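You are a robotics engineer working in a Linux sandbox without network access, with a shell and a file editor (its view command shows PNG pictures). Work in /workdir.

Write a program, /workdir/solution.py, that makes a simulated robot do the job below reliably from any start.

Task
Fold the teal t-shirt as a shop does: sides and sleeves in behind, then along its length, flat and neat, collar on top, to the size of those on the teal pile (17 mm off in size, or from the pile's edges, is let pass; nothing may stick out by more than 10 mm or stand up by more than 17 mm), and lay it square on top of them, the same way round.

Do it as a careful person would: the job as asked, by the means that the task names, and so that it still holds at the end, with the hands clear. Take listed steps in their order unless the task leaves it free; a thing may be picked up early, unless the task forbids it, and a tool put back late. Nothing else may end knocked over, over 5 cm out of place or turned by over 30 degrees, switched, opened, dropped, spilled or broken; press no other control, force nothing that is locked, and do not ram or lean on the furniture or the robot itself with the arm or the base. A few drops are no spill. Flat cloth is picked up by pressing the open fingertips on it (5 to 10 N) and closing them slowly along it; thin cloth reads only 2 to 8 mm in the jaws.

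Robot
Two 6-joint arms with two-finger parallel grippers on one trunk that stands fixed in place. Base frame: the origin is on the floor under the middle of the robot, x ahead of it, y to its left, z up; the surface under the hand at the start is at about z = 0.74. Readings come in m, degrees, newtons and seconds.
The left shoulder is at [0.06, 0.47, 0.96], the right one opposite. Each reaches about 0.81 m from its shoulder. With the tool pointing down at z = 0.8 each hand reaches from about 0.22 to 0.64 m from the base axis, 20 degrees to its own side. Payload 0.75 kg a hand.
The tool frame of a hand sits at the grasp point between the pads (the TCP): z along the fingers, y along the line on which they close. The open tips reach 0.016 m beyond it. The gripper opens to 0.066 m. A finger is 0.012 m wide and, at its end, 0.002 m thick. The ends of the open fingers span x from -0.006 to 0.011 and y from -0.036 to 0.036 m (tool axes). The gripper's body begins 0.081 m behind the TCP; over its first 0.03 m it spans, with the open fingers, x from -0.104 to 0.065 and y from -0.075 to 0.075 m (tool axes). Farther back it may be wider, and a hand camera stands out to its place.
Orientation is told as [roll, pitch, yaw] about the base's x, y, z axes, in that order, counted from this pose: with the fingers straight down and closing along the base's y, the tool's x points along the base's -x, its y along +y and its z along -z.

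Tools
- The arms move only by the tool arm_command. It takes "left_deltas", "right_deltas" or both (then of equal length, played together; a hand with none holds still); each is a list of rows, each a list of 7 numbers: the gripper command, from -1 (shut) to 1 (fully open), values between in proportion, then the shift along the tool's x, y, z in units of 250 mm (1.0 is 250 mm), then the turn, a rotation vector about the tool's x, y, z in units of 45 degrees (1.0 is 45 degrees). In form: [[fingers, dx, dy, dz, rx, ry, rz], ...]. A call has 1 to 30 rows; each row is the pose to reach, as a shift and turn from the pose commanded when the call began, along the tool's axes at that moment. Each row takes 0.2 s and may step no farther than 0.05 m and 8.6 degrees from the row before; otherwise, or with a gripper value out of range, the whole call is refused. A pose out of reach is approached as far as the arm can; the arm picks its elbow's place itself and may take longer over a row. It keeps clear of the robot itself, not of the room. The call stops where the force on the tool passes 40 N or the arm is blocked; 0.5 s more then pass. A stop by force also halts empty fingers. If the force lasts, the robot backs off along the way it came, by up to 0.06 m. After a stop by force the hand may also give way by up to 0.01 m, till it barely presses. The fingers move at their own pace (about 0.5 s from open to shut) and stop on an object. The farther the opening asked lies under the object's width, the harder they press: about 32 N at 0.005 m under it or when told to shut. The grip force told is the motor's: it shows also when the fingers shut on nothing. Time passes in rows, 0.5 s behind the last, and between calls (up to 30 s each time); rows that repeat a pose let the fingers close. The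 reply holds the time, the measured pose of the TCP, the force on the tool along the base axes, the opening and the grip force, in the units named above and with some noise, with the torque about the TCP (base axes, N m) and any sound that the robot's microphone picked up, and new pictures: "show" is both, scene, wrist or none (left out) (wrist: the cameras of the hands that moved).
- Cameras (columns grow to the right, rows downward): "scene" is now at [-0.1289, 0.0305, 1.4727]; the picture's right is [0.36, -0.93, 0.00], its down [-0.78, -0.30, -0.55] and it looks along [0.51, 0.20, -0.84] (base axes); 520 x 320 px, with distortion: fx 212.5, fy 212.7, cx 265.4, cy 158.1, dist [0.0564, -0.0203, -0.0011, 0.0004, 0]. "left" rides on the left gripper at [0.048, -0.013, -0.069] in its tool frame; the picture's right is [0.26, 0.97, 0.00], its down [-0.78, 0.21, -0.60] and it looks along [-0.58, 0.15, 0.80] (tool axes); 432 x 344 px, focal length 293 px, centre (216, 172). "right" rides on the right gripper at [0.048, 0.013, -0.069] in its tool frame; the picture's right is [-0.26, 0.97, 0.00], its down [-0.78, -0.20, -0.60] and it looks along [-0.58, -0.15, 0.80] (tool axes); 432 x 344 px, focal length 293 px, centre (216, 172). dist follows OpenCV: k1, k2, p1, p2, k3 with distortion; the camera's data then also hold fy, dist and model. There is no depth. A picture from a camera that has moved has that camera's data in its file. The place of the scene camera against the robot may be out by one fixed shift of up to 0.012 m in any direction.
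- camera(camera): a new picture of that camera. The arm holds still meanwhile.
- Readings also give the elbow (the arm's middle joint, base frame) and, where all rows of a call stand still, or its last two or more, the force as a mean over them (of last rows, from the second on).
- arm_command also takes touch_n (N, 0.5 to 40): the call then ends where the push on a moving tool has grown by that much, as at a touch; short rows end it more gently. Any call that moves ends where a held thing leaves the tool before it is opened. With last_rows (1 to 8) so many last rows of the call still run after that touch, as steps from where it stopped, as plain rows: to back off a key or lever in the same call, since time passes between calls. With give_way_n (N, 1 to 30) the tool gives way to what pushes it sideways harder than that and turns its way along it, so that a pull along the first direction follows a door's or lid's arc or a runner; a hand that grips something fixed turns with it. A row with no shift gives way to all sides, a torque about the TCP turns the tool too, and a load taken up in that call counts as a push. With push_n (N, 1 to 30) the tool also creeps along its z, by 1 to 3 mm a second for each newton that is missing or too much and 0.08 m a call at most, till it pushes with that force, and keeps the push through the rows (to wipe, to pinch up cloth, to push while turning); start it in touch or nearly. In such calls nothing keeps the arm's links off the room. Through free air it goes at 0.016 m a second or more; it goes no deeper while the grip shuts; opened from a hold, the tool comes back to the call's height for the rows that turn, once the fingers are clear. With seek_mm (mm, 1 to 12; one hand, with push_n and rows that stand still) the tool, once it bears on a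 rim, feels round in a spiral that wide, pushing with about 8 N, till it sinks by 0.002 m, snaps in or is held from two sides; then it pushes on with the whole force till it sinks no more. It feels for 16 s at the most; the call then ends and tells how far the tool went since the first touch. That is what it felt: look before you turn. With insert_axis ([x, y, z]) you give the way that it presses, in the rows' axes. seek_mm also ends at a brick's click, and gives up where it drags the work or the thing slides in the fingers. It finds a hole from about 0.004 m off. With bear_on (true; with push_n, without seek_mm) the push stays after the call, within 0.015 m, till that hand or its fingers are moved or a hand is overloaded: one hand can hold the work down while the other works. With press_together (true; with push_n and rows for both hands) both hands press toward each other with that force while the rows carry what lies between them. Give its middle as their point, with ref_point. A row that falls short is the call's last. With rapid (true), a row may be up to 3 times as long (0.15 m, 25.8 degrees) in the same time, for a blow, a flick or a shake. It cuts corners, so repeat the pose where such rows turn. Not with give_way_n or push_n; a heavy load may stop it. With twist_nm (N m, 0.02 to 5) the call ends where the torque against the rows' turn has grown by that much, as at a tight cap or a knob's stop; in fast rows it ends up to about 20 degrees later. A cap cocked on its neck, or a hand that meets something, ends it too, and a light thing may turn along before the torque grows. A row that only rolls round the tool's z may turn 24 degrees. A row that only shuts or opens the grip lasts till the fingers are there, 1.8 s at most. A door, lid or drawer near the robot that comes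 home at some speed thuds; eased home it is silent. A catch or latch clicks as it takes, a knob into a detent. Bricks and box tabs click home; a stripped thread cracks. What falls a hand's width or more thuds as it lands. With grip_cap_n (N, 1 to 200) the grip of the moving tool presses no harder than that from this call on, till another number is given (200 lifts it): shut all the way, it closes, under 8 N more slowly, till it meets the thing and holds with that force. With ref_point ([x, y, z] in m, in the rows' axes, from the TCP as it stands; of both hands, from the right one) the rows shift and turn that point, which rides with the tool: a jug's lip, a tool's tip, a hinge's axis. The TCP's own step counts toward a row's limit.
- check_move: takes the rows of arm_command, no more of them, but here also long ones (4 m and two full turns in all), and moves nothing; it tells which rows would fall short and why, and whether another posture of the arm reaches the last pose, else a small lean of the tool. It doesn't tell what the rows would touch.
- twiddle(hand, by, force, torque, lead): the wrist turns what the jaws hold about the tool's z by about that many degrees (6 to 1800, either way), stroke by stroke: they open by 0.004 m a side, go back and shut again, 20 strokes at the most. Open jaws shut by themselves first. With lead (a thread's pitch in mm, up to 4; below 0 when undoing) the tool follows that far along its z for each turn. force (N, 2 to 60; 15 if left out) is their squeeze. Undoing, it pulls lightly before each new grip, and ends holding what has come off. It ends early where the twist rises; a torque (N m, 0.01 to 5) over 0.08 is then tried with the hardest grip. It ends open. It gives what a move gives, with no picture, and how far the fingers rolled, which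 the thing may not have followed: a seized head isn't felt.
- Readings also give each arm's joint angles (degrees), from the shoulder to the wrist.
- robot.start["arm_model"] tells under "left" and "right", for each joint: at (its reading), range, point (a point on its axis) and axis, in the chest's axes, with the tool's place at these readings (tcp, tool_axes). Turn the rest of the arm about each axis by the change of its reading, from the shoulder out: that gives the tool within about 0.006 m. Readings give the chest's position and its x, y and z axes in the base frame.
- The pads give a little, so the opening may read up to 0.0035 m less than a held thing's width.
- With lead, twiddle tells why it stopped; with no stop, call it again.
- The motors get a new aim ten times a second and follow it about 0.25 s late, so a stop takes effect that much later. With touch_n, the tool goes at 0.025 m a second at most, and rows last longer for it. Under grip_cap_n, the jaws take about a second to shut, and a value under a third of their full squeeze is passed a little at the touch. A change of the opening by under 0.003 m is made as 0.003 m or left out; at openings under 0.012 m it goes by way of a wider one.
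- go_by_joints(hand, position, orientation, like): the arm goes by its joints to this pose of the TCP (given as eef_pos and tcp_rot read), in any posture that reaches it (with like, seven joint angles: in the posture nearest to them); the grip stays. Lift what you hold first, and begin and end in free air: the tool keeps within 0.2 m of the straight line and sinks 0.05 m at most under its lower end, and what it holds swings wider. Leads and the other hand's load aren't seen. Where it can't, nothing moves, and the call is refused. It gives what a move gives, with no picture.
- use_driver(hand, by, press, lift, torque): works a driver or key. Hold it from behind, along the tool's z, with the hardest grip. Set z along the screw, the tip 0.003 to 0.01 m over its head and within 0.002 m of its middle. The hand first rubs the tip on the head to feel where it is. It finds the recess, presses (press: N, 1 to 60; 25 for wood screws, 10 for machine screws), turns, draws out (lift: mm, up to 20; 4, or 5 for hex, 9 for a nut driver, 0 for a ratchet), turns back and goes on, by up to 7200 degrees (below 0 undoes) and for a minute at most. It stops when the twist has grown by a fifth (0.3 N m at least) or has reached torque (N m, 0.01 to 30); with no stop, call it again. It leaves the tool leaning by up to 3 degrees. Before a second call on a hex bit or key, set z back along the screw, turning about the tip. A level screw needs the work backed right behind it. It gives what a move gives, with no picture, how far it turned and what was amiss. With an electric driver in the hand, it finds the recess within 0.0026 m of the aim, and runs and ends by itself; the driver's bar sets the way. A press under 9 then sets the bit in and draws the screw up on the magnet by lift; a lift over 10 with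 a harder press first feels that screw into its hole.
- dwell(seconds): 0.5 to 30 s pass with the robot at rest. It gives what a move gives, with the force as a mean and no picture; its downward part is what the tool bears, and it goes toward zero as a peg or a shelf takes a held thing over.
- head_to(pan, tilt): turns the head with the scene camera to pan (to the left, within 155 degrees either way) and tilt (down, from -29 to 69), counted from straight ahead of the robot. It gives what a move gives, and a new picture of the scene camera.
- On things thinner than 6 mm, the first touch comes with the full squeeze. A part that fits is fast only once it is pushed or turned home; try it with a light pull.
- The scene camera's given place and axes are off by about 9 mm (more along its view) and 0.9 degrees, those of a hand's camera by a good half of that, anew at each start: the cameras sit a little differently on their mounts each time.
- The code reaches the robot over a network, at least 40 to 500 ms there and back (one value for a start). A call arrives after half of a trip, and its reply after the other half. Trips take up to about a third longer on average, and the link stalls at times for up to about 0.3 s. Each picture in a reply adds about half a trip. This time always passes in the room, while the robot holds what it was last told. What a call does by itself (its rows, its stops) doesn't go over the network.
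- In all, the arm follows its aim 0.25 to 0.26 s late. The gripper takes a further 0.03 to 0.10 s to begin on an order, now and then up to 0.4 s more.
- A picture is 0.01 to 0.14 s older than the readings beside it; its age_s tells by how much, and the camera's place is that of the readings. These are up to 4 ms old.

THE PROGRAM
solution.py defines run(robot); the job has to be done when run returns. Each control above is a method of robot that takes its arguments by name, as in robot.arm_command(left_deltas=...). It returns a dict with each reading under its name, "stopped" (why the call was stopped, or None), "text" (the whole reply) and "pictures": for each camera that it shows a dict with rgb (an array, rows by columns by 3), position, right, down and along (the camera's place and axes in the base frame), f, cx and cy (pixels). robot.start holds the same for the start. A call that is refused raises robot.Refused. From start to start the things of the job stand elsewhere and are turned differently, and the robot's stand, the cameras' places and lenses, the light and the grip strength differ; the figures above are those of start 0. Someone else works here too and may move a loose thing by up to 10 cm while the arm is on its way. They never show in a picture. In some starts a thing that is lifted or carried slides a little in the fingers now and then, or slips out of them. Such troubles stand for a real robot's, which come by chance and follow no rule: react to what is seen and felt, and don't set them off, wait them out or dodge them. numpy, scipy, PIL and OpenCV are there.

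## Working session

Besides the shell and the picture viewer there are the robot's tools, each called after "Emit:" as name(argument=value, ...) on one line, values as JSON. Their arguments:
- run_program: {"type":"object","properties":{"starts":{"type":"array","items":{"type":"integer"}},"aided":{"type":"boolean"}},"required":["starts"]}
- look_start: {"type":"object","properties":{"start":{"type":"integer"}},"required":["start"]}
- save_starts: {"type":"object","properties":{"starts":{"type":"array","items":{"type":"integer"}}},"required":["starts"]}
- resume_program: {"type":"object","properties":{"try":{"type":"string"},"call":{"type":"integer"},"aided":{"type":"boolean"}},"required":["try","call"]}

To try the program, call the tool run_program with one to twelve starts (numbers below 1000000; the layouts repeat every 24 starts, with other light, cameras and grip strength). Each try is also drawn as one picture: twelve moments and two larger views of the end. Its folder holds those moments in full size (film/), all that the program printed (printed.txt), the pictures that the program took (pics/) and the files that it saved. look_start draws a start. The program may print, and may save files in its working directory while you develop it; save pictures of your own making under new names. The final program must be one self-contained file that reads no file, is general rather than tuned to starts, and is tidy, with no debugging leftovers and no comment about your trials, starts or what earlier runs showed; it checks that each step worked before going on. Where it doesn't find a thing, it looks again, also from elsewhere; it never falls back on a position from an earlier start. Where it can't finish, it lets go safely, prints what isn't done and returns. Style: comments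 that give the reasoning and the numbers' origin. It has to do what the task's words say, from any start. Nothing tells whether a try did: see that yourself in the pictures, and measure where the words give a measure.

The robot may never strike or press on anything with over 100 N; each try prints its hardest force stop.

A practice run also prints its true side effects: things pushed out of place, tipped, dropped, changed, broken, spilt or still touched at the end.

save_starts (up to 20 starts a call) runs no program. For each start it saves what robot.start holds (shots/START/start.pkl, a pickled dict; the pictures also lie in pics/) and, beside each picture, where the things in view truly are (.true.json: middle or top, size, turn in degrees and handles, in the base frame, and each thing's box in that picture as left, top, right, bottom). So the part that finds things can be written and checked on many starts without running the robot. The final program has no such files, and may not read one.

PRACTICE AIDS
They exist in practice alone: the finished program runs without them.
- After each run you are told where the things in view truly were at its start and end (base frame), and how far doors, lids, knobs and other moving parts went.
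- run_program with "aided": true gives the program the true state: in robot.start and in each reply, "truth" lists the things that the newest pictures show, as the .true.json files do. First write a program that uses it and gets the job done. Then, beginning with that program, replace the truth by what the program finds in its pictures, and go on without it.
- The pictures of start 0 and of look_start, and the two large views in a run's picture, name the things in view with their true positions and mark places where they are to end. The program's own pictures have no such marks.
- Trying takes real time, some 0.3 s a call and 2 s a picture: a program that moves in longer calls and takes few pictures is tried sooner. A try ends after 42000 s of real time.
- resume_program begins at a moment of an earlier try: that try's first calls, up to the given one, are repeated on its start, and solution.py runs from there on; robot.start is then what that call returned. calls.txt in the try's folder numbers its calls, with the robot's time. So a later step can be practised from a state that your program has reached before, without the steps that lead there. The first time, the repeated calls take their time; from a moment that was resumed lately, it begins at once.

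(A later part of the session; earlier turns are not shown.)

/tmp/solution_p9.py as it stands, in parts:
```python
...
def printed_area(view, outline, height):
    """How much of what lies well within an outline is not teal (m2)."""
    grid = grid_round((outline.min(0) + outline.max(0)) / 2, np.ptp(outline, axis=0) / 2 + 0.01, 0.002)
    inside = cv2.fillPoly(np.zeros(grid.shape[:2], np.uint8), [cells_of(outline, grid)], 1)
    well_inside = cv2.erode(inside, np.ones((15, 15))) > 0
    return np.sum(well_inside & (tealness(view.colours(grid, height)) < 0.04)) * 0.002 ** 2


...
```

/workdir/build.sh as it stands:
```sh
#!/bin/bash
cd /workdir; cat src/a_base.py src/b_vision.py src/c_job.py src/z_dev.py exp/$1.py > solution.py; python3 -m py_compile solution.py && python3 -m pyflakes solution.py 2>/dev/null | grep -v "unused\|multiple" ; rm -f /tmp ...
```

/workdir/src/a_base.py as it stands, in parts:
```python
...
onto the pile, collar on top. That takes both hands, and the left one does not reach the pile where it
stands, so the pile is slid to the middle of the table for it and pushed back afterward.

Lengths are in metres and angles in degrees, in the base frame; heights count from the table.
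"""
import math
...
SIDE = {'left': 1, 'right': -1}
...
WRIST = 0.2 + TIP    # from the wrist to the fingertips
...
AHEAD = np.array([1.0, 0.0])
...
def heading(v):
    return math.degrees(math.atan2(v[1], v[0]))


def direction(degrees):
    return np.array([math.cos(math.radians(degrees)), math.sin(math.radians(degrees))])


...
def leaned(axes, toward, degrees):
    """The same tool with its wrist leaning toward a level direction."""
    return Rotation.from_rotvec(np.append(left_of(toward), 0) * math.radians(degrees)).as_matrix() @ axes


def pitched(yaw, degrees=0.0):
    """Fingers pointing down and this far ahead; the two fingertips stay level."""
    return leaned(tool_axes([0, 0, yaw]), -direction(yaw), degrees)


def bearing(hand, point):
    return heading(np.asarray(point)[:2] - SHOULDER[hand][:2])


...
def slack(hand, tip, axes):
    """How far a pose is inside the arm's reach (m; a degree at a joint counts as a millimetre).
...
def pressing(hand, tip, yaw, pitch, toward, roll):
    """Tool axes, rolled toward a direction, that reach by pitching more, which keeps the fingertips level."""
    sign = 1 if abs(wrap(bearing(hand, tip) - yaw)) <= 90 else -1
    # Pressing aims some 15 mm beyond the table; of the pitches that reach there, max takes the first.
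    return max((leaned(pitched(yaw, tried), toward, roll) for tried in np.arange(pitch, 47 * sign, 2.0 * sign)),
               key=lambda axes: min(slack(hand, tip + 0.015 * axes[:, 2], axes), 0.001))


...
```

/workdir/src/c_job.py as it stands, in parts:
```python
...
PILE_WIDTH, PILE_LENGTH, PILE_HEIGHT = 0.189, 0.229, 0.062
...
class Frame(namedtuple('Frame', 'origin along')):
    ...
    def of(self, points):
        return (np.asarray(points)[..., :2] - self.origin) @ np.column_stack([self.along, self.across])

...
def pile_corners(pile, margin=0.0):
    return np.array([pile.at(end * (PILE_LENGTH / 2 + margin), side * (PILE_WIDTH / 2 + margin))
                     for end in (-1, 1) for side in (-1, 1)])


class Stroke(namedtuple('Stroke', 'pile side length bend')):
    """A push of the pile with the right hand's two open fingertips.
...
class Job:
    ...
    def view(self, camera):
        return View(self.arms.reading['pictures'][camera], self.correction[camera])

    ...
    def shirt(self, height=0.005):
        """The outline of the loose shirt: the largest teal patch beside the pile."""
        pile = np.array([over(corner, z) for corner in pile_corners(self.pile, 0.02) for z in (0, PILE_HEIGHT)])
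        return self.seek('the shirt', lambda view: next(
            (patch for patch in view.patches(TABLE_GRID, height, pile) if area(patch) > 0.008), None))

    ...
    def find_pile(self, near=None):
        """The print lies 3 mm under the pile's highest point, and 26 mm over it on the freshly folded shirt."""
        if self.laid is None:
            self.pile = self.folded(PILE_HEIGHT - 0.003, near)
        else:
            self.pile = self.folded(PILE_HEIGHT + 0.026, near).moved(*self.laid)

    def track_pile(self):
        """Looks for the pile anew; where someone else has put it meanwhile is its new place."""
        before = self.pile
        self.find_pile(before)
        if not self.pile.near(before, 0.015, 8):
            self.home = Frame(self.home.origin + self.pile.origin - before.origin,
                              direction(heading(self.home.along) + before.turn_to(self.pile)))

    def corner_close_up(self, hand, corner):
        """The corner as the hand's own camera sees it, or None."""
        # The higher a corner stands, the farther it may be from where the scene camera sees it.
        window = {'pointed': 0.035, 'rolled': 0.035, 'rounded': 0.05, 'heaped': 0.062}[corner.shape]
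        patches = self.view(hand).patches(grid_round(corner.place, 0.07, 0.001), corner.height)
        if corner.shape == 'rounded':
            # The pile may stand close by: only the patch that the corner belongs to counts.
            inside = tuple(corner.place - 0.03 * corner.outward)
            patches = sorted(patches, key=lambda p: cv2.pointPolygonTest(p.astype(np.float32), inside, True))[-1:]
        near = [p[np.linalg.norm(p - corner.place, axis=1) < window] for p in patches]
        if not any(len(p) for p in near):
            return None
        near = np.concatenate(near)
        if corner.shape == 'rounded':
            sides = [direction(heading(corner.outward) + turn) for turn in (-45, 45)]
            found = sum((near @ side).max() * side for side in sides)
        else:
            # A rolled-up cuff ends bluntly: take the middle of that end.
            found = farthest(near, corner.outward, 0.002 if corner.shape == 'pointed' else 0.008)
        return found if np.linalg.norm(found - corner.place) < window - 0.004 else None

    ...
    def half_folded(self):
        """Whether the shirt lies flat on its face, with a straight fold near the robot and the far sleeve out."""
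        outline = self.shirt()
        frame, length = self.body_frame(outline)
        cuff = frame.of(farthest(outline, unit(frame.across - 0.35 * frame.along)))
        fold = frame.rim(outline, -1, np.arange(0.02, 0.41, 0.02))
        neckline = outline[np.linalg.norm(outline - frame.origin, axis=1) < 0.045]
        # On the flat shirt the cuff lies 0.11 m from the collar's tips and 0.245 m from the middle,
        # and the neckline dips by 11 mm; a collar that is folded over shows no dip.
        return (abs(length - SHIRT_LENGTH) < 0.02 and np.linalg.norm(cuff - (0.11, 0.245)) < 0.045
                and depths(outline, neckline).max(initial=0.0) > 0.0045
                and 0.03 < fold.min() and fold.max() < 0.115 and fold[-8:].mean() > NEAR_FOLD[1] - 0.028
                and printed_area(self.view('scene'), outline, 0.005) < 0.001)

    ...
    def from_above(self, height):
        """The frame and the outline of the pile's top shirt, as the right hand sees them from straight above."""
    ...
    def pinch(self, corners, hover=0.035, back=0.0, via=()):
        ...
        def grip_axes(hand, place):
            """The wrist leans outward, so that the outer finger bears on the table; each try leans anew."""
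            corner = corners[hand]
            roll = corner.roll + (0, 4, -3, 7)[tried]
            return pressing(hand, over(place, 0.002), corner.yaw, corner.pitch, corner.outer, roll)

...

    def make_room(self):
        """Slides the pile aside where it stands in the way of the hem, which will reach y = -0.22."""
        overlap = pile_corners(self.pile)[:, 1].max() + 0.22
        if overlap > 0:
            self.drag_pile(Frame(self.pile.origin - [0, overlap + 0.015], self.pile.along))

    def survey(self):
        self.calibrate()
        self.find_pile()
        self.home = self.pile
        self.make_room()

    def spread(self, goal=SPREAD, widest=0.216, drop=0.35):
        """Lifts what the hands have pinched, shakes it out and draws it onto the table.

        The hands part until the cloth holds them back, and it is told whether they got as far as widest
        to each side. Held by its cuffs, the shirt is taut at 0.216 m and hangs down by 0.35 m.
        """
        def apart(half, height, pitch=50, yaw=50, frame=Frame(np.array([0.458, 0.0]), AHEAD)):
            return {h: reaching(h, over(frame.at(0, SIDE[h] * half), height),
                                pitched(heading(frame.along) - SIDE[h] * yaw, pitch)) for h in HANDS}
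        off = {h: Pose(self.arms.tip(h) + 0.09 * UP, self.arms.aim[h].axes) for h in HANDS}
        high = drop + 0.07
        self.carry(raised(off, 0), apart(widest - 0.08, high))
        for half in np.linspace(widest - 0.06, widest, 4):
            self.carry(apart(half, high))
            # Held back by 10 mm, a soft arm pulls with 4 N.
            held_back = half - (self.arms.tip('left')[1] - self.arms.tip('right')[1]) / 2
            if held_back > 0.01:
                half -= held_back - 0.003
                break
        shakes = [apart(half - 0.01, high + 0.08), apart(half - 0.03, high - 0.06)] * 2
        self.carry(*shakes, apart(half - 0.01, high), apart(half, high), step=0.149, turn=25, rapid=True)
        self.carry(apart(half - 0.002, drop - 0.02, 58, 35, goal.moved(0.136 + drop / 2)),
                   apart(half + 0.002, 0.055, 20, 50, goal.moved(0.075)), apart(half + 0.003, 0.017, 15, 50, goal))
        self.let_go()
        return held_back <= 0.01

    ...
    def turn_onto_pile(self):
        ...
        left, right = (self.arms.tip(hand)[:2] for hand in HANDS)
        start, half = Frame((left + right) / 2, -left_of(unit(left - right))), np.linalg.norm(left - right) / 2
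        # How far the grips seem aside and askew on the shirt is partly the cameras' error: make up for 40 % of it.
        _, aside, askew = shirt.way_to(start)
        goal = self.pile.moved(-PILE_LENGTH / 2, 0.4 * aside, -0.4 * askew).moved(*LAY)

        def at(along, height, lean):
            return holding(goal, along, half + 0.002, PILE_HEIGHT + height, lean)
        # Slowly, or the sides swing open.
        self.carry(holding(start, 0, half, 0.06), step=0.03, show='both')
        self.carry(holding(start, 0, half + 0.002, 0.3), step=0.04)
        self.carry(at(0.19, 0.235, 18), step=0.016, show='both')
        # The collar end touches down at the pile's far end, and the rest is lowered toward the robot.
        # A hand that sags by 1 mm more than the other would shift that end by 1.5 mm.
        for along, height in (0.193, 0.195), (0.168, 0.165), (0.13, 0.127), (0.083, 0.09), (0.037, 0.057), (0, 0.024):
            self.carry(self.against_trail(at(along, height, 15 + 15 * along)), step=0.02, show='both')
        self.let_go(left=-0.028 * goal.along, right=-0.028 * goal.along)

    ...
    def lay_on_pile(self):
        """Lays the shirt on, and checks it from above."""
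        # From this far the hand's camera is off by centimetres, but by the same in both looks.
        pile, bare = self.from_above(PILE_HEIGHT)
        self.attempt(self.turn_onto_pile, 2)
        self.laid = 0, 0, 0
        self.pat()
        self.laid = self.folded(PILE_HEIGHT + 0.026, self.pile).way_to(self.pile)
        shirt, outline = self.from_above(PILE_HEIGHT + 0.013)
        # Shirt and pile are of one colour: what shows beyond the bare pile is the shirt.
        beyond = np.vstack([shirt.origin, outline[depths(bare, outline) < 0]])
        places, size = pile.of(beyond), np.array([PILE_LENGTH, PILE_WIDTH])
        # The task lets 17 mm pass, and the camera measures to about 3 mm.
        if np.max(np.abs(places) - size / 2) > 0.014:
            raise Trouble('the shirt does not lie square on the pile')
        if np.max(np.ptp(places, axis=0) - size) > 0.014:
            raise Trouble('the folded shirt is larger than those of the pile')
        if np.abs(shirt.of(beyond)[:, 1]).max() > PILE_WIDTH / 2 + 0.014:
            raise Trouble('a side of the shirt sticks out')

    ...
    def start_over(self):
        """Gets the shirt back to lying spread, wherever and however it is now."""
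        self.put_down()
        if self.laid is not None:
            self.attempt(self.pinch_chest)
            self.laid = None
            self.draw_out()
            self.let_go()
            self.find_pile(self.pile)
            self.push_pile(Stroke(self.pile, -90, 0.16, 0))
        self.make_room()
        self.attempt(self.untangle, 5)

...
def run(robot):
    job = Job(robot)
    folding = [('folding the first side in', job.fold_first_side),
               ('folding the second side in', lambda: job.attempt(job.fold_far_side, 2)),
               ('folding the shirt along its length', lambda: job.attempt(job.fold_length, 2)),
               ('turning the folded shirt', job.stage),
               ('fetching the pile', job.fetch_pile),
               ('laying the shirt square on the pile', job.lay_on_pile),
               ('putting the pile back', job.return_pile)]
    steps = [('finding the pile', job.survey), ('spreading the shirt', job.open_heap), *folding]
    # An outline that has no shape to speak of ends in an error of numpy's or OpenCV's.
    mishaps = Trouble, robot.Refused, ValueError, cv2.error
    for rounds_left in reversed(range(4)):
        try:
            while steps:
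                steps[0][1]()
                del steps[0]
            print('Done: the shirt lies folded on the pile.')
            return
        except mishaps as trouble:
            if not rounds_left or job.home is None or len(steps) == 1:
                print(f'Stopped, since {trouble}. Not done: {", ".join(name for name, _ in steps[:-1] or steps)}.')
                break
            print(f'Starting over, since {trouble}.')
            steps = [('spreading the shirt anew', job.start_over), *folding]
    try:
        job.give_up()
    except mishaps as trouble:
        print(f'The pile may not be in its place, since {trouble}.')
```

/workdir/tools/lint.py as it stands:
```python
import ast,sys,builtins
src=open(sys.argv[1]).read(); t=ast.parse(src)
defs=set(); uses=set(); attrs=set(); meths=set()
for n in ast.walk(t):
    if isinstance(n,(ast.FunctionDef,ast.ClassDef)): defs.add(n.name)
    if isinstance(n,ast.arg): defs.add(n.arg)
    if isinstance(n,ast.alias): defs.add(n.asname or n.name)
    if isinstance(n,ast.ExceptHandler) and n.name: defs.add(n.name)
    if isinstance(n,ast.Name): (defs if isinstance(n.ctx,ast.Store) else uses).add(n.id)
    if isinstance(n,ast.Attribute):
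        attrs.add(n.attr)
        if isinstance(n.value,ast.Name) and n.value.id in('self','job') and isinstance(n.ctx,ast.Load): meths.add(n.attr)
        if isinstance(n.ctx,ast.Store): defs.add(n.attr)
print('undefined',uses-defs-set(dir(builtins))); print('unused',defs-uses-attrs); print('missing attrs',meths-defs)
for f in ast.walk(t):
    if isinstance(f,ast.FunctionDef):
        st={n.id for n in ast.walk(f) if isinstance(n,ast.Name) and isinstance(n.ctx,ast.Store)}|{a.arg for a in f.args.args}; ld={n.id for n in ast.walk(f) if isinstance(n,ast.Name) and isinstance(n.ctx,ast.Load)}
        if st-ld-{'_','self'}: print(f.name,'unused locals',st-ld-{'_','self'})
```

View /tmp/a.png

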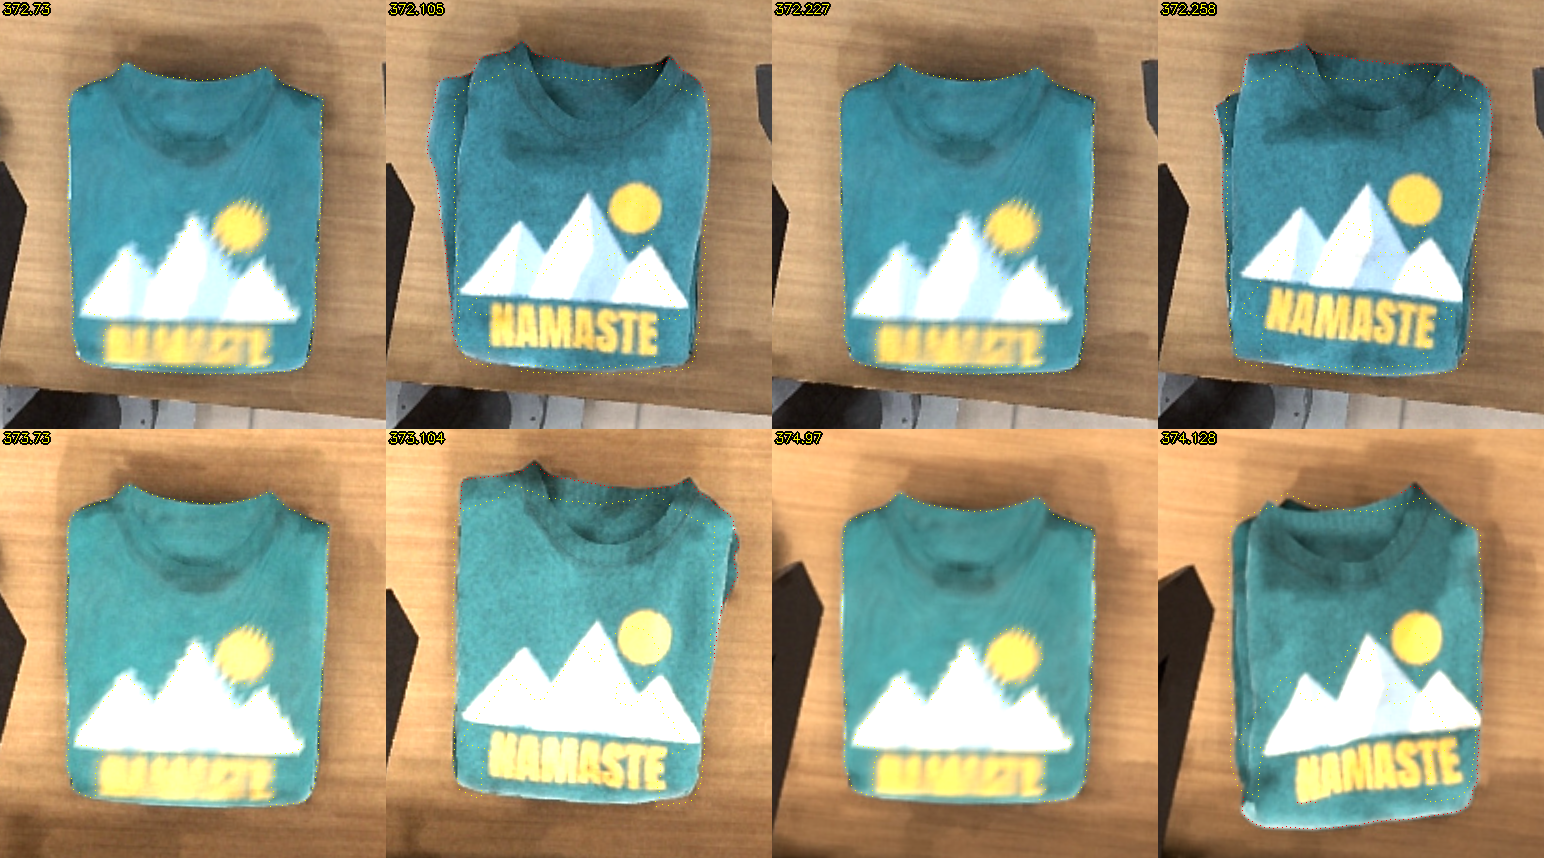

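```bash
cd /workdir && grep "TELL patted" runs/099_*/log.txt | cut -c1-230; python3 - <<'E'
import re
p='src/c_job.py'; s=open(p).read()
def rep(a,b):
    global s
    assert s.count(a)==1,(s.count(a),a); s=s.replace(a,b)
rep("printed_area(self.view('scene'), outline, 0.005) < 0.001)","printed_area(self.view('scene'), outline, 0.005) < 0.0001)")
rep("(0, 4, -3, 7)[tried]","(0, -3, 3, -5)[tried]")
rep('''        before = self.pile
        self.find_pile(before)
        if not self.pile.near''','''        before = self.pile
        try:
            self.find_pile(before)
        except Trouble:
            return      # cloth that has come down badly hides the print, until it is taken away
        if not self.pile.near''')
rep('''    def make_room(self):
        """Slides the pile aside where it stands in the way of the hem, which will reach y = -0.22."""
        overlap = pile_corners(self.pile)[:, 1].max() + 0.22
''','''    def make_room(self, reach):
        """Slides the pile aside where it stands in the way of the shirt, which will reach this far to the right."""
        overlap = pile_corners(self.pile)[:, 1].max() + reach
''')
rep('''        self.home = self.pile
        self.make_room()''','''        self.home = self.pile
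        self.make_room(0.22)''')
rep('''Stroke(self.pile, -90, 0.16, 0))
        self.make_room()''','''Stroke(self.pile, -90, 0.22, 0))
        self.make_room(0.29)''')
rep('''        # Slowly, or the sides swing open.
''','''        # The right wrist's last joint ends at a heading of -33 degrees.
        start = start._replace(along=direction(max(heading(start.along), -24)))
        # Slowly, or the sides swing open.
''')
rep('''        # From this far the hand's camera is off by centimetres, but by the same in both looks.
        pile, bare = self.from_above(PILE_HEIGHT)
''','''        # From this far the hand's camera is off by centimetres and by up to 5 %, but by the same in both looks.
        pile, bare = self.from_above(PILE_HEIGHT)
        scale = np.clip((PILE_LENGTH - 0.011) / np.ptp(pile.of(bare)[:, 0]), 0.97, 1.05)     # round edges hide 11 mm
''')
rep("places, size = pile.of(beyond), np.array","places, size = scale * pile.of(beyond), np.array")
rep("if np.abs(shirt.of(beyond)[:, 1]).max() >","if scale * np.abs(shirt.of(beyond)[:, 1]).max() >")
rep("for rounds_left in reversed(range(4)):","for rounds_left in reversed(range(5)):")
open(p,'w').write(s)
p='src/a_base.py'; s=open(p).read()
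rep('''    return max((leaned(pitched(yaw, tried), toward, roll) for tried in np.arange(pitch, 47 * sign, 2.0 * sign)),
               key=lambda axes: min(slack(hand, tip + 0.015 * axes[:, 2], axes), 0.001))
''','''    axes = max((leaned(pitched(yaw, tried), toward, roll) for tried in np.arange(pitch, 47 * sign, 2.0 * sign)),
               key=lambda axes: min(slack(hand, tip + 0.015 * axes[:, 2], axes), 0.001))
    # The elbow meets the chest when the arm swings across by 73 degrees; 3 degrees of lean take one of them back.
    swing = -SIDE[hand] * bearing(hand, tip - WRIST * axes[:, 2])
    return leaned(axes, AHEAD, 3 * max(swing - 72, 0))
''')
open(p,'w').write(s)
E
```

```text
runs/099_start372/log.txt:TELL patted [0.38, -0.184, 0.792] -86.0 [[-97, 81, 9], [-100, -76, 14], [104, -77, 5], [97, 97, 9]] 0.833
runs/099_start372/log.txt:TELL patted [0.376, -0.196, 0.792] -85.0 [[-97, 81, 14], [-103, -76, 11], [92, -93, 11], [114, 74, 10]] 0.832
runs/099_start373/log.txt:TELL patted [0.38, -0.182, 0.792] -90.0 [[-93, -78, 6], [87, -103, -2], [106, 86, 17], [-95, 80, 12]] 0.834
runs/099_start373/log.txt:TELL patted [0.373, -0.201, 0.792] -88.0 [[-99, 78, 17], [-97, -85, 12], [97, -93, 6], [127, 57, -3]] 0.833
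runs/099_start374/log.txt:TELL patted [0.377, -0.18, 0.792] -85.0 [[-121, 68, 17], [-112, -79, 13], [121, -41, 1], [103, 65, 2]] 0.842
runs/099_start374/log.txt:TELL patted [0.374, -0.193, 0.792] -86.0 [[-110, 63, 24], [-116, -88, 13], [99, -74, 6], [113, 78, 6]] 0.838
runs/099_start375/log.txt:TELL patted [0.376, -0.18, 0.792] -89.0 [[-99, 74, 11], [-96, -79, 15], [96, -86, 9], [97, 92, 7]] 0.834
runs/099_start376/log.txt:TELL patted [0.379, -0.177, 0.792] -86.0 [[-107, 79, 7], [-100, -80, 10], [91, -85, 7], [107, 83, 10]] 0.832
runs/099_start377/log.txt:TELL patted [0.369, -0.191, 0.792] -86.0 [[-94, 87, 9], [-110, -76, 8], [89, -95, 9], [107, 70, 13]] 0.834
runs/099_start378/log.txt:TELL patted [0.375, -0.199, 0.792] -87.0 [[-101, 76, 7], [-93, -83, 16], [107, -95, 9], [106, 54, 3]] 0.839
runs/099_start379/log.txt:TELL patted [0.369, -0.188, 0.792] -87.0 [[-89, 86, 7], [-102, -77, 16], [103, -90, 2], [117, 81, 6]] 0.834
runs/099_start384/log.txt:TELL patted [0.373, -0.192, 0.792] -92.0 [[-107, 74, 15], [-108, -86, 16], [91, -80, 18], [72, 94, 1]] 0.834
runs/099_start385/log.txt:TELL patted [0.373, -0.188, 0.792] -88.0 [[-115, 77, 10], [-107, -84, 11], [109, -60, 8], [87, 95, 8]] 0.836
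runs/099_start386/log.txt:TELL patted [0.379, -0.179, 0.792] -87.0 [[-107, 81, 11], [-98, -87, 18], [96, -78, 9], [99, 88, 17]] 0.831
runs/099_start388/log.txt:TELL patted [0.367, -0.188, 0.792] -88.0 [[-111, -85, 10], [102, -86, 3], [116, 62, 6], [-97, 78, 19]] 0.837
runs/099_start388/log.txt:TELL patted [0.37, -0.191, 0.792] -92.0 [[-102, -74, 23], [102, -95, 3], [111, 73, 2], [-94, 74, 9]] 0.84
```

```bash
cd /workdir && python3 - <<'E'
p='src/c_job.py'; s=open(p).read()
a='''        if corner.shape == 'rounded':
            # The pile may stand'''
assert s.count(a)==1
s=s.replace(a,'''        if corner.shape in ('rounded', 'heaped'):
            # The pile may stand''')
open(p,'w').write(s)
E
cat src/a_base.py src/b_vision.py src/c_job.py > solution.py; python3 tools/lint.py solution.py; cat tools/dry8.py | head -60; python3 tools/dry8.py 2>&1 | tail -30; python3 tools/dry9.py 2>&1 | tail -30
```

```text
undefined set()
unused {'run', '__init__', '_'}
missing attrs set()
import sys; sys.path.insert(0,'tools')
src=open('tools/dry.py').read()
exec(src[:src.index('def go(')].replace("len(sys.argv)>2","False").replace("exec(re.match(r'P=.*'","(lambda *a:0)(re.match(r''").replace("open(f'exp/{sys.argv[1]}.py').read()","''"))
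(nf,nh),(w,wh)=NEAR_FOLD,STRIP
HALF=[(0,0.05),(0.03,0.16),(0.095,0.245),(0.17,0.2),(0.15,0.1625),(0.44,0.1625),(0.44,-nh+0.01),(0.02,-nf+0.01),(0,-0.05)]
STR=[(0,0.05),(0.02,w/2),(0.22,w/2),(0.43,wh/2),(0.43,-wh/2),(0.22,-w/2),(0.02,-w/2),(0,-0.05)]
PKG=[(0,0.05),(0.02,w/2+0.008),(0.225,w/2+0.008),(0.225,-w/2-0.008),(0.02,-w/2-0.008),(0,-0.05)]
M=Mock(); M.v=True
for home in (Frame(np.array([0.35,-0.5]),direction(20)),Frame(np.array([0.58,-0.6]),direction(-33)),Frame(np.array([0.58,-0.63]),direction(33)),Frame(np.array([0.33,-0.6]),direction(33)),Frame(np.array([0.33,-0.4]),direction(-33)),Frame(np.array([0.475,-0.495]),direction(-30))):
    j=Job(M); j.pile=j.home=home; j.stand_back(); j.corner_close_up=lambda h,c:c.place
    out=[None]; pile=[home]; j.shirt=lambda *a:out[0]; j.folded=lambda *a:pile[0]
    j.arms.move({'left': reaching('left', over((0.31, 0.03), 0.24), pitched(-66), 25,0.003),'right': reaching('right', over((0.56, -0.14), 0.18), pitched(0), 25,0.003)}); j.lay_crosswise(); j.stand_back()
    out[0]=poly(Frame(np.array([0.4,0.17]),direction(-88)),HALF); j.smooth(*j.body_frame(j.shirt()))
    out[0]=poly(Frame(np.array([0.365,0.35]),direction(-90)),HALF); j.fold_far_side()
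    out[0]=poly(Frame(np.array([0.365,0.345]),direction(-90)),STR)
    carry=j.carry
    def c2(*a,**k): carry(*a,**k); out[0]=poly(Frame(np.array([0.365,0.1]),direction(-90)),PKG)
    j.carry=c2; j.fold_length(); j.carry=carry
    def slide(w0,w1,h,*a,**k):
        if h<0.05: out[0]=poly(Frame(STAGE.at(-0.112,0),STAGE.along),PKG)
        else: pile[0]=w1 if len(a)>1 else BENCH
        return Job.slide(j,w0,w1,h,*a,**k)
    def true_up():
        s=Stroke(j.pile,-90,0.06,0); print(np.round(j.pile.origin,2),s.possible(0),end=' '); j.push_pile(s)
    j.true_up=true_up
    j.slide=slide; j.stage(); j.fetch_pile(); print(); j.look_down(BENCH.moved(0,0,-90),0.062); j.stand_back(); j.turn_onto_pile(); j.pat()
    def fp(near):
        fr=inspect.currentframe().f_back; j.pile=fr.f_locals["stroke"].end()
    j.find_pile=fp; j.return_pile()
    M.v=False
for t,w in M.worst.items(): print(f'{t:50s}',{k:round(float(v),3) for k,v in w.items()})
fold_length.smooth.press                           {'slack': 0.016, 'j7': 22.966, 'bend': 36.627, 'gap': 0.171, 'near': 0.249, 'low': 0.086}
fold_length.smooth.press.glide                     {'slack': 0.014, 'j7': 26.702, 'bend': 36.627, 'gap': 0.171, 'near': 0.354, 'low': 0.086}
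fold_length.smooth.press.stand_back                {'slack': 0.017, 'j7': 26.702, 'bend': 43.227, 'gap': 0.196, 'near': 0.241, 'low': 0.116}
fold_length.pinch                                  {'slack': 0.008, 'j7': 52.278, 'bend': 41.152, 'gap': 0.016, 'near': 0.247, 'low': 0.049}
fold_length.pinch.close_on                         {'slack': 0.008, 'j7': 52.389, 'bend': 43.402, 'gap': 0.023, 'near': 0.538, 'low': 0.049}
fold_length.c2.carry                               {'slack': 0.005, 'j7': 76.5, 'bend': 20.479, 'gap': 0.012, 'near': 0.46, 'low': 0.063}
fold_length.let_go.stand_back                      {'slack': 0.005, 'j7': 80.933, 'bend': 17.92, 'gap': 0.013, 'near': 0.241, 'low': 0.064}
stage.slide.slide.press                            {'slack': 0.024, 'j7': 111.267, 'bend': 27.721, 'gap': 0.01, 'near': 0.248, 'low': 0.078}
stage.slide.slide.press.glide                      {'slack': 0.017, 'j7': 111.267, 'bend': 17.318, 'gap': 0.01, 'near': 0.401, 'low': 0.078}
stage.slide.slide.press.stand_back                 {'slack': 0.02, 'j7': 77.749, 'bend': 22.737, 'gap': 0.052, 'near': 0.241, 'low': 0.111}
fetch_pile.drag_pile.slide.slide.press             {'slack': 0.02, 'j7': 69.725, 'bend': 41.406, 'gap': 0.539, 'near': 0.245, 'low': 0.146}
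fetch_pile.drag_pile.slide.slide.press.glide       {'slack': 0.02, 'j7': 75.938, 'bend': 41.406, 'gap': 0.508, 'near': 0.279, 'low': 0.146}
fetch_pile.drag_pile.slide.slide.press.stand_back  {'slack': 0.033, 'j7': 75.938, 'bend': 48.206, 'gap': 0.48, 'near': 0.241, 'low': 0.176}
fetch_pile.true_up.push_pile                       {'slack': 0.004, 'j7': 172.957, 'bend': 32.054, 'gap': 0.318, 'near': 0.213, 'low': 0.047}
fetch_pile.true_up.push_pile.glide                 {'slack': 0.004, 'j7': 172.957, 'bend': 25.697, 'gap': 0.411, 'near': 0.213, 'low': 0.047}
fetch_pile.true_up.push_pile.stand_back            {'slack': 0.005, 'j7': 172.83, 'bend': 28.995, 'gap': 0.318, 'near': 0.213, 'low': 0.062}
fetch_pile.slide.slide.press                       {'slack': 0.004, 'j7': 98.757, 'bend': 23.769, 'gap': 0.021, 'near': 0.245, 'low': 0.116}
fetch_pile.slide.slide.press.glide                 {'slack': 0.004, 'j7': 98.757, 'bend': 23.769, 'gap': 0.021, 'near': 0.36, 'low': 0.116}
fetch_pile.slide.slide.press.stand_back            {'slack': 0.004, 'j7': 69.541, 'bend': 30.703, 'gap': 0.044, 'near': 0.241, 'low': 0.16}
look_down                                          {'slack': 0.041, 'j7': 135.559, 'bend': 72.278, 'gap': 0.482, 'near': 0.246, 'low': 0.382}
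turn_onto_pile.pinch                               {'slack': 0.008, 'j7': 153.537, 'bend': 54.67, 'gap': 0.069, 'near': 0.253, 'low': 0.048}
turn_onto_pile.pinch.close_on                      {'slack': 0.008, 'j7': 151.294, 'bend': 54.67, 'gap': 0.073, 'near': 0.52, 'low': 0.048}
turn_onto_pile.carry                               {'slack': 0.006, 'j7': 155.294, 'bend': 22.843, 'gap': 0.067, 'near': 0.326, 'low': 0.072}
turn_onto_pile.let_go.stand_back                   {'slack': 0.022, 'j7': 143.903, 'bend': 22.881, 'gap': 0.068, 'near': 0.24, 'low': 0.127}
pat                                                {'slack': 0.027, 'j7': 55.128, 'bend': 44.038, 'gap': 0.474, 'near': 0.264, 'low': 0.142}
pat.stand_back                                     {'slack': 0.04, 'j7': 42.419, 'bend': 58.878, 'gap': 0.576, 'near': 0.241, 'low': 0.235}
return_pile.push_pile                              {'slack': 0.004, 'j7': 163.907, 'bend': 4.51, 'gap': 0.33, 'near': 0.237, 'low': 0.047}
return_pile.push_pile.glide                        {'slack': 0.004, 'j7': 163.907, 'bend': 18.965, 'gap': 0.416, 'near': 0.217, 'low': 0.047}
return_pile.push_pile.stand_back                   {'slack': 0.004, 'j7': 163.691, 'bend': 2.146, 'gap': 0.33, 'near': 0.232, 'low': 0.055}
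return_pile.push_pile.<genexpr>                    {'slack': 0.033, 'j7': 152.128, 'bend': 1.662, 'gap': 0.565, 'near': 0.253, 'low': 0.059}
ok Frame(origin=array([ 0.375, -0.41 ]), along=array([1., 0.]))
ok Frame(origin=array([ 0.375, -0.41 ]), along=array([1., 0.]))
stand_back                                         {'slack': 0.031, 'j7': 55.676, 'bend': 81.649, 'gap': 0.233, 'near': 0.241, 'low': 0.37}
start_over.put_down.let_go.stand_back              {'slack': 0.012, 'j7': 34.998, 'bend': 82.728, 'gap': 0.756, 'near': 0.24, 'low': 0.418}
start_over.attempt.pinch_chest                     {'slack': 0.008, 'j7': 13.958, 'bend': 41.859, 'gap': 0.288, 'near': 0.255, 'low': 0.115}
start_over.attempt.pinch_chest.close_on            {'slack': 0.008, 'j7': 0.0, 'bend': 46.0, 'gap': 0.324, 'near': 0.704, 'low': 0.115}
start_over.attempt.pinch_chest.carry               {'slack': 0.01, 'j7': 0.0, 'bend': 51.787, 'gap': 0.303, 'near': 0.704, 'low': 0.155}
start_over.draw_out.carry                          {'slack': 0.005, 'j7': 6.953, 'bend': 23.59, 'gap': 0.244, 'near': 0.292, 'low': 0.09}
start_over.let_go.stand_back                       {'slack': 0.012, 'j7': 34.998, 'bend': 23.809, 'gap': 0.643, 'near': 0.24, 'low': 0.091}
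start_over.push_pile                               {'slack': 0.006, 'j7': 152.7, 'bend': 72.043, 'gap': 0.337, 'near': 0.251, 'low': 0.057}
start_over.push_pile.glide                         {'slack': 0.005, 'j7': 152.7, 'bend': 58.013, 'gap': 0.422, 'near': 0.351, 'low': 0.047}
start_over.push_pile.stand_back                    {'slack': 0.006, 'j7': 152.338, 'bend': 63.831, 'gap': 0.337, 'near': 0.241, 'low': 0.062}
start_over.attempt.untangle.pinch_longest.pinch_outermost.pinch {'slack': 0.007, 'j7': 14.204, 'bend': 48.824, 'gap': 0.365, 'near': 0.257, 'low': 0.059}
start_over.attempt.untangle.pinch_longest.pinch_outermost.pinch.close_on {'slack': 0.007, 'j7': 0.708, 'bend': 52.014, 'gap': 0.405, 'near': 0.638, 'low': 0.059}
start_over.attempt.untangle.draw_out.carry         {'slack': 0.006, 'j7': 6.953, 'bend': 23.59, 'gap': 0.314, 'near': 0.292, 'low': 0.09}
start_over.attempt.untangle.let_go.stand_back      {'slack': 0.012, 'j7': 34.998, 'bend': 23.809, 'gap': 0.643, 'near': 0.24, 'low': 0.091}
start_over.attempt.untangle.pinch_outermost.pinch  {'slack': -0.017, 'j7': 20.343, 'bend': 24.124, 'gap': 0.066, 'near': 0.243, 'low': 0.014}
start_over.attempt.untangle.pinch_outermost.pinch.close_on {'slack': -0.017, 'j7': 2.196, 'bend': 27.359, 'gap': 0.066, 'near': 0.337, 'low': 0.014}
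start_over.attempt.untangle.spread.spread.carry    {'slack': -0.003, 'j7': 54.668, 'bend': 12.908, 'gap': 0.071, 'near': 0.292, 'low': 0.05}
start_over.attempt.untangle.spread.spread.let_go.stand_back {'slack': 0.039, 'j7': 41.043, 'bend': 13.109, 'gap': 0.175, 'near': 0.241, 'low': 0.071}
start_over.attempt.untangle.pinch_outermost.slide.press {'slack': 0.012, 'j7': 13.952, 'bend': 68.533, 'gap': 0.475, 'near': 0.265, 'low': 0.097}
start_over.attempt.untangle.pinch_outermost.slide.press.glide {'slack': 0.007, 'j7': 17.443, 'bend': 70.557, 'gap': 0.417, 'near': 0.564, 'low': 0.097}
start_over.attempt.untangle.pinch_outermost.slide.press.stand_back {'slack': 0.008, 'j7': 23.41, 'bend': 67.624, 'gap': 0.36, 'near': 0.241, 'low': 0.127}
start_over.attempt.untangle.spread_by_cuffs.spread.spread.carry {'slack': 0.005, 'j7': 65.189, 'bend': 22.939, 'gap': 0.23, 'near': 0.338, 'low': 0.07}
start_over.attempt.untangle.spread_by_cuffs.spread.spread.let_go.stand_back {'slack': 0.04, 'j7': 63.495, 'bend': 23.856, 'gap': 0.306, 'near': 0.241, 'low': 0.071}
```

```bash
cd /workdir && ls runs/099_start376 runs/099_start376/pics | head -40; head -8 runs/099_start376/calls.txt | cut -c1-300; cat runs/099_start376/pics/$(ls runs/099_start376/pics | grep right.json | head -1)
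```

```text
runs/099_start376:
calls.txt
film
film.png
home.pkl
log.pkl
log.txt
pics
printed.txt
solution.py
state.pkl

runs/099_start376/pics:
000_left.json
000_left.png
000_right.json
000_right.png
000_scene.json
000_scene.png
001_scene.json
001_scene.png
002_scene.json
002_scene.png
003_left.json
003_left.png
003_right.json
003_right.png
003_scene.json
003_scene.png
004_left.json
004_left.png
004_right.json
004_right.png
004_scene.json
004_scene.png
005_left.json
005_left.png
005_right.json
005_right.png
005_scene.json
1 2.5 s arm_command
2 4.3 s head_to
3 7.4 s arm_command
4 10.0 s arm_command
5 12.6 s arm_command
6 15.4 s arm_command
7 18.4 s arm_command
8 22.0 s arm_command
{"position": [0.2749, -0.1311, 1.0707], "right": [0.2502, 0.968, -0.0186], "down": [0.7839, -0.1913, 0.5907], "along": [0.5683, -0.1624, -0.8067], "f": 293.0, "cx": 216.0, "cy": 172.0, "age_s": 0.044}
```

```bash
cd /workdir && python3 - <<'E'
def rep(a,b):
    global s
    assert s.count(a)==1,(s.count(a),a); s=s.replace(a,b)
p='src/c_job.py'; s=open(p).read()
rep("Trouble, robot.Refused, ValueError, cv2.error","Trouble, robot.Refused, ValueError, LookupError, cv2.error")
rep('''The hands part until the cloth holds them back, and it is told whether they got as far as widest
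        to each side.''','''The hands part until the cloth holds them back; the result is whether they got as far as `widest`
        to each side.''')
open(p,'w').write(s)
p='src/a_base.py'; s=open(p).read()
rep('''pushed back afterward.
''','''pushed back afterward.
Each step is checked. Where one has failed for good, or the shirt does not end neat and square on the
pile, it is shaken out and folded anew.
''')
open(p,'w').write(s)
E
cat src/a_base.py src/b_vision.py src/c_job.py > solution.py; python3 tools/lint.py solution.py; awk 'length>120' solution.py; rm -rf src_old101; cp -r src src_old101
```

```text
undefined set()
unused {'run', '_', '__init__'}
missing attrs set()
```

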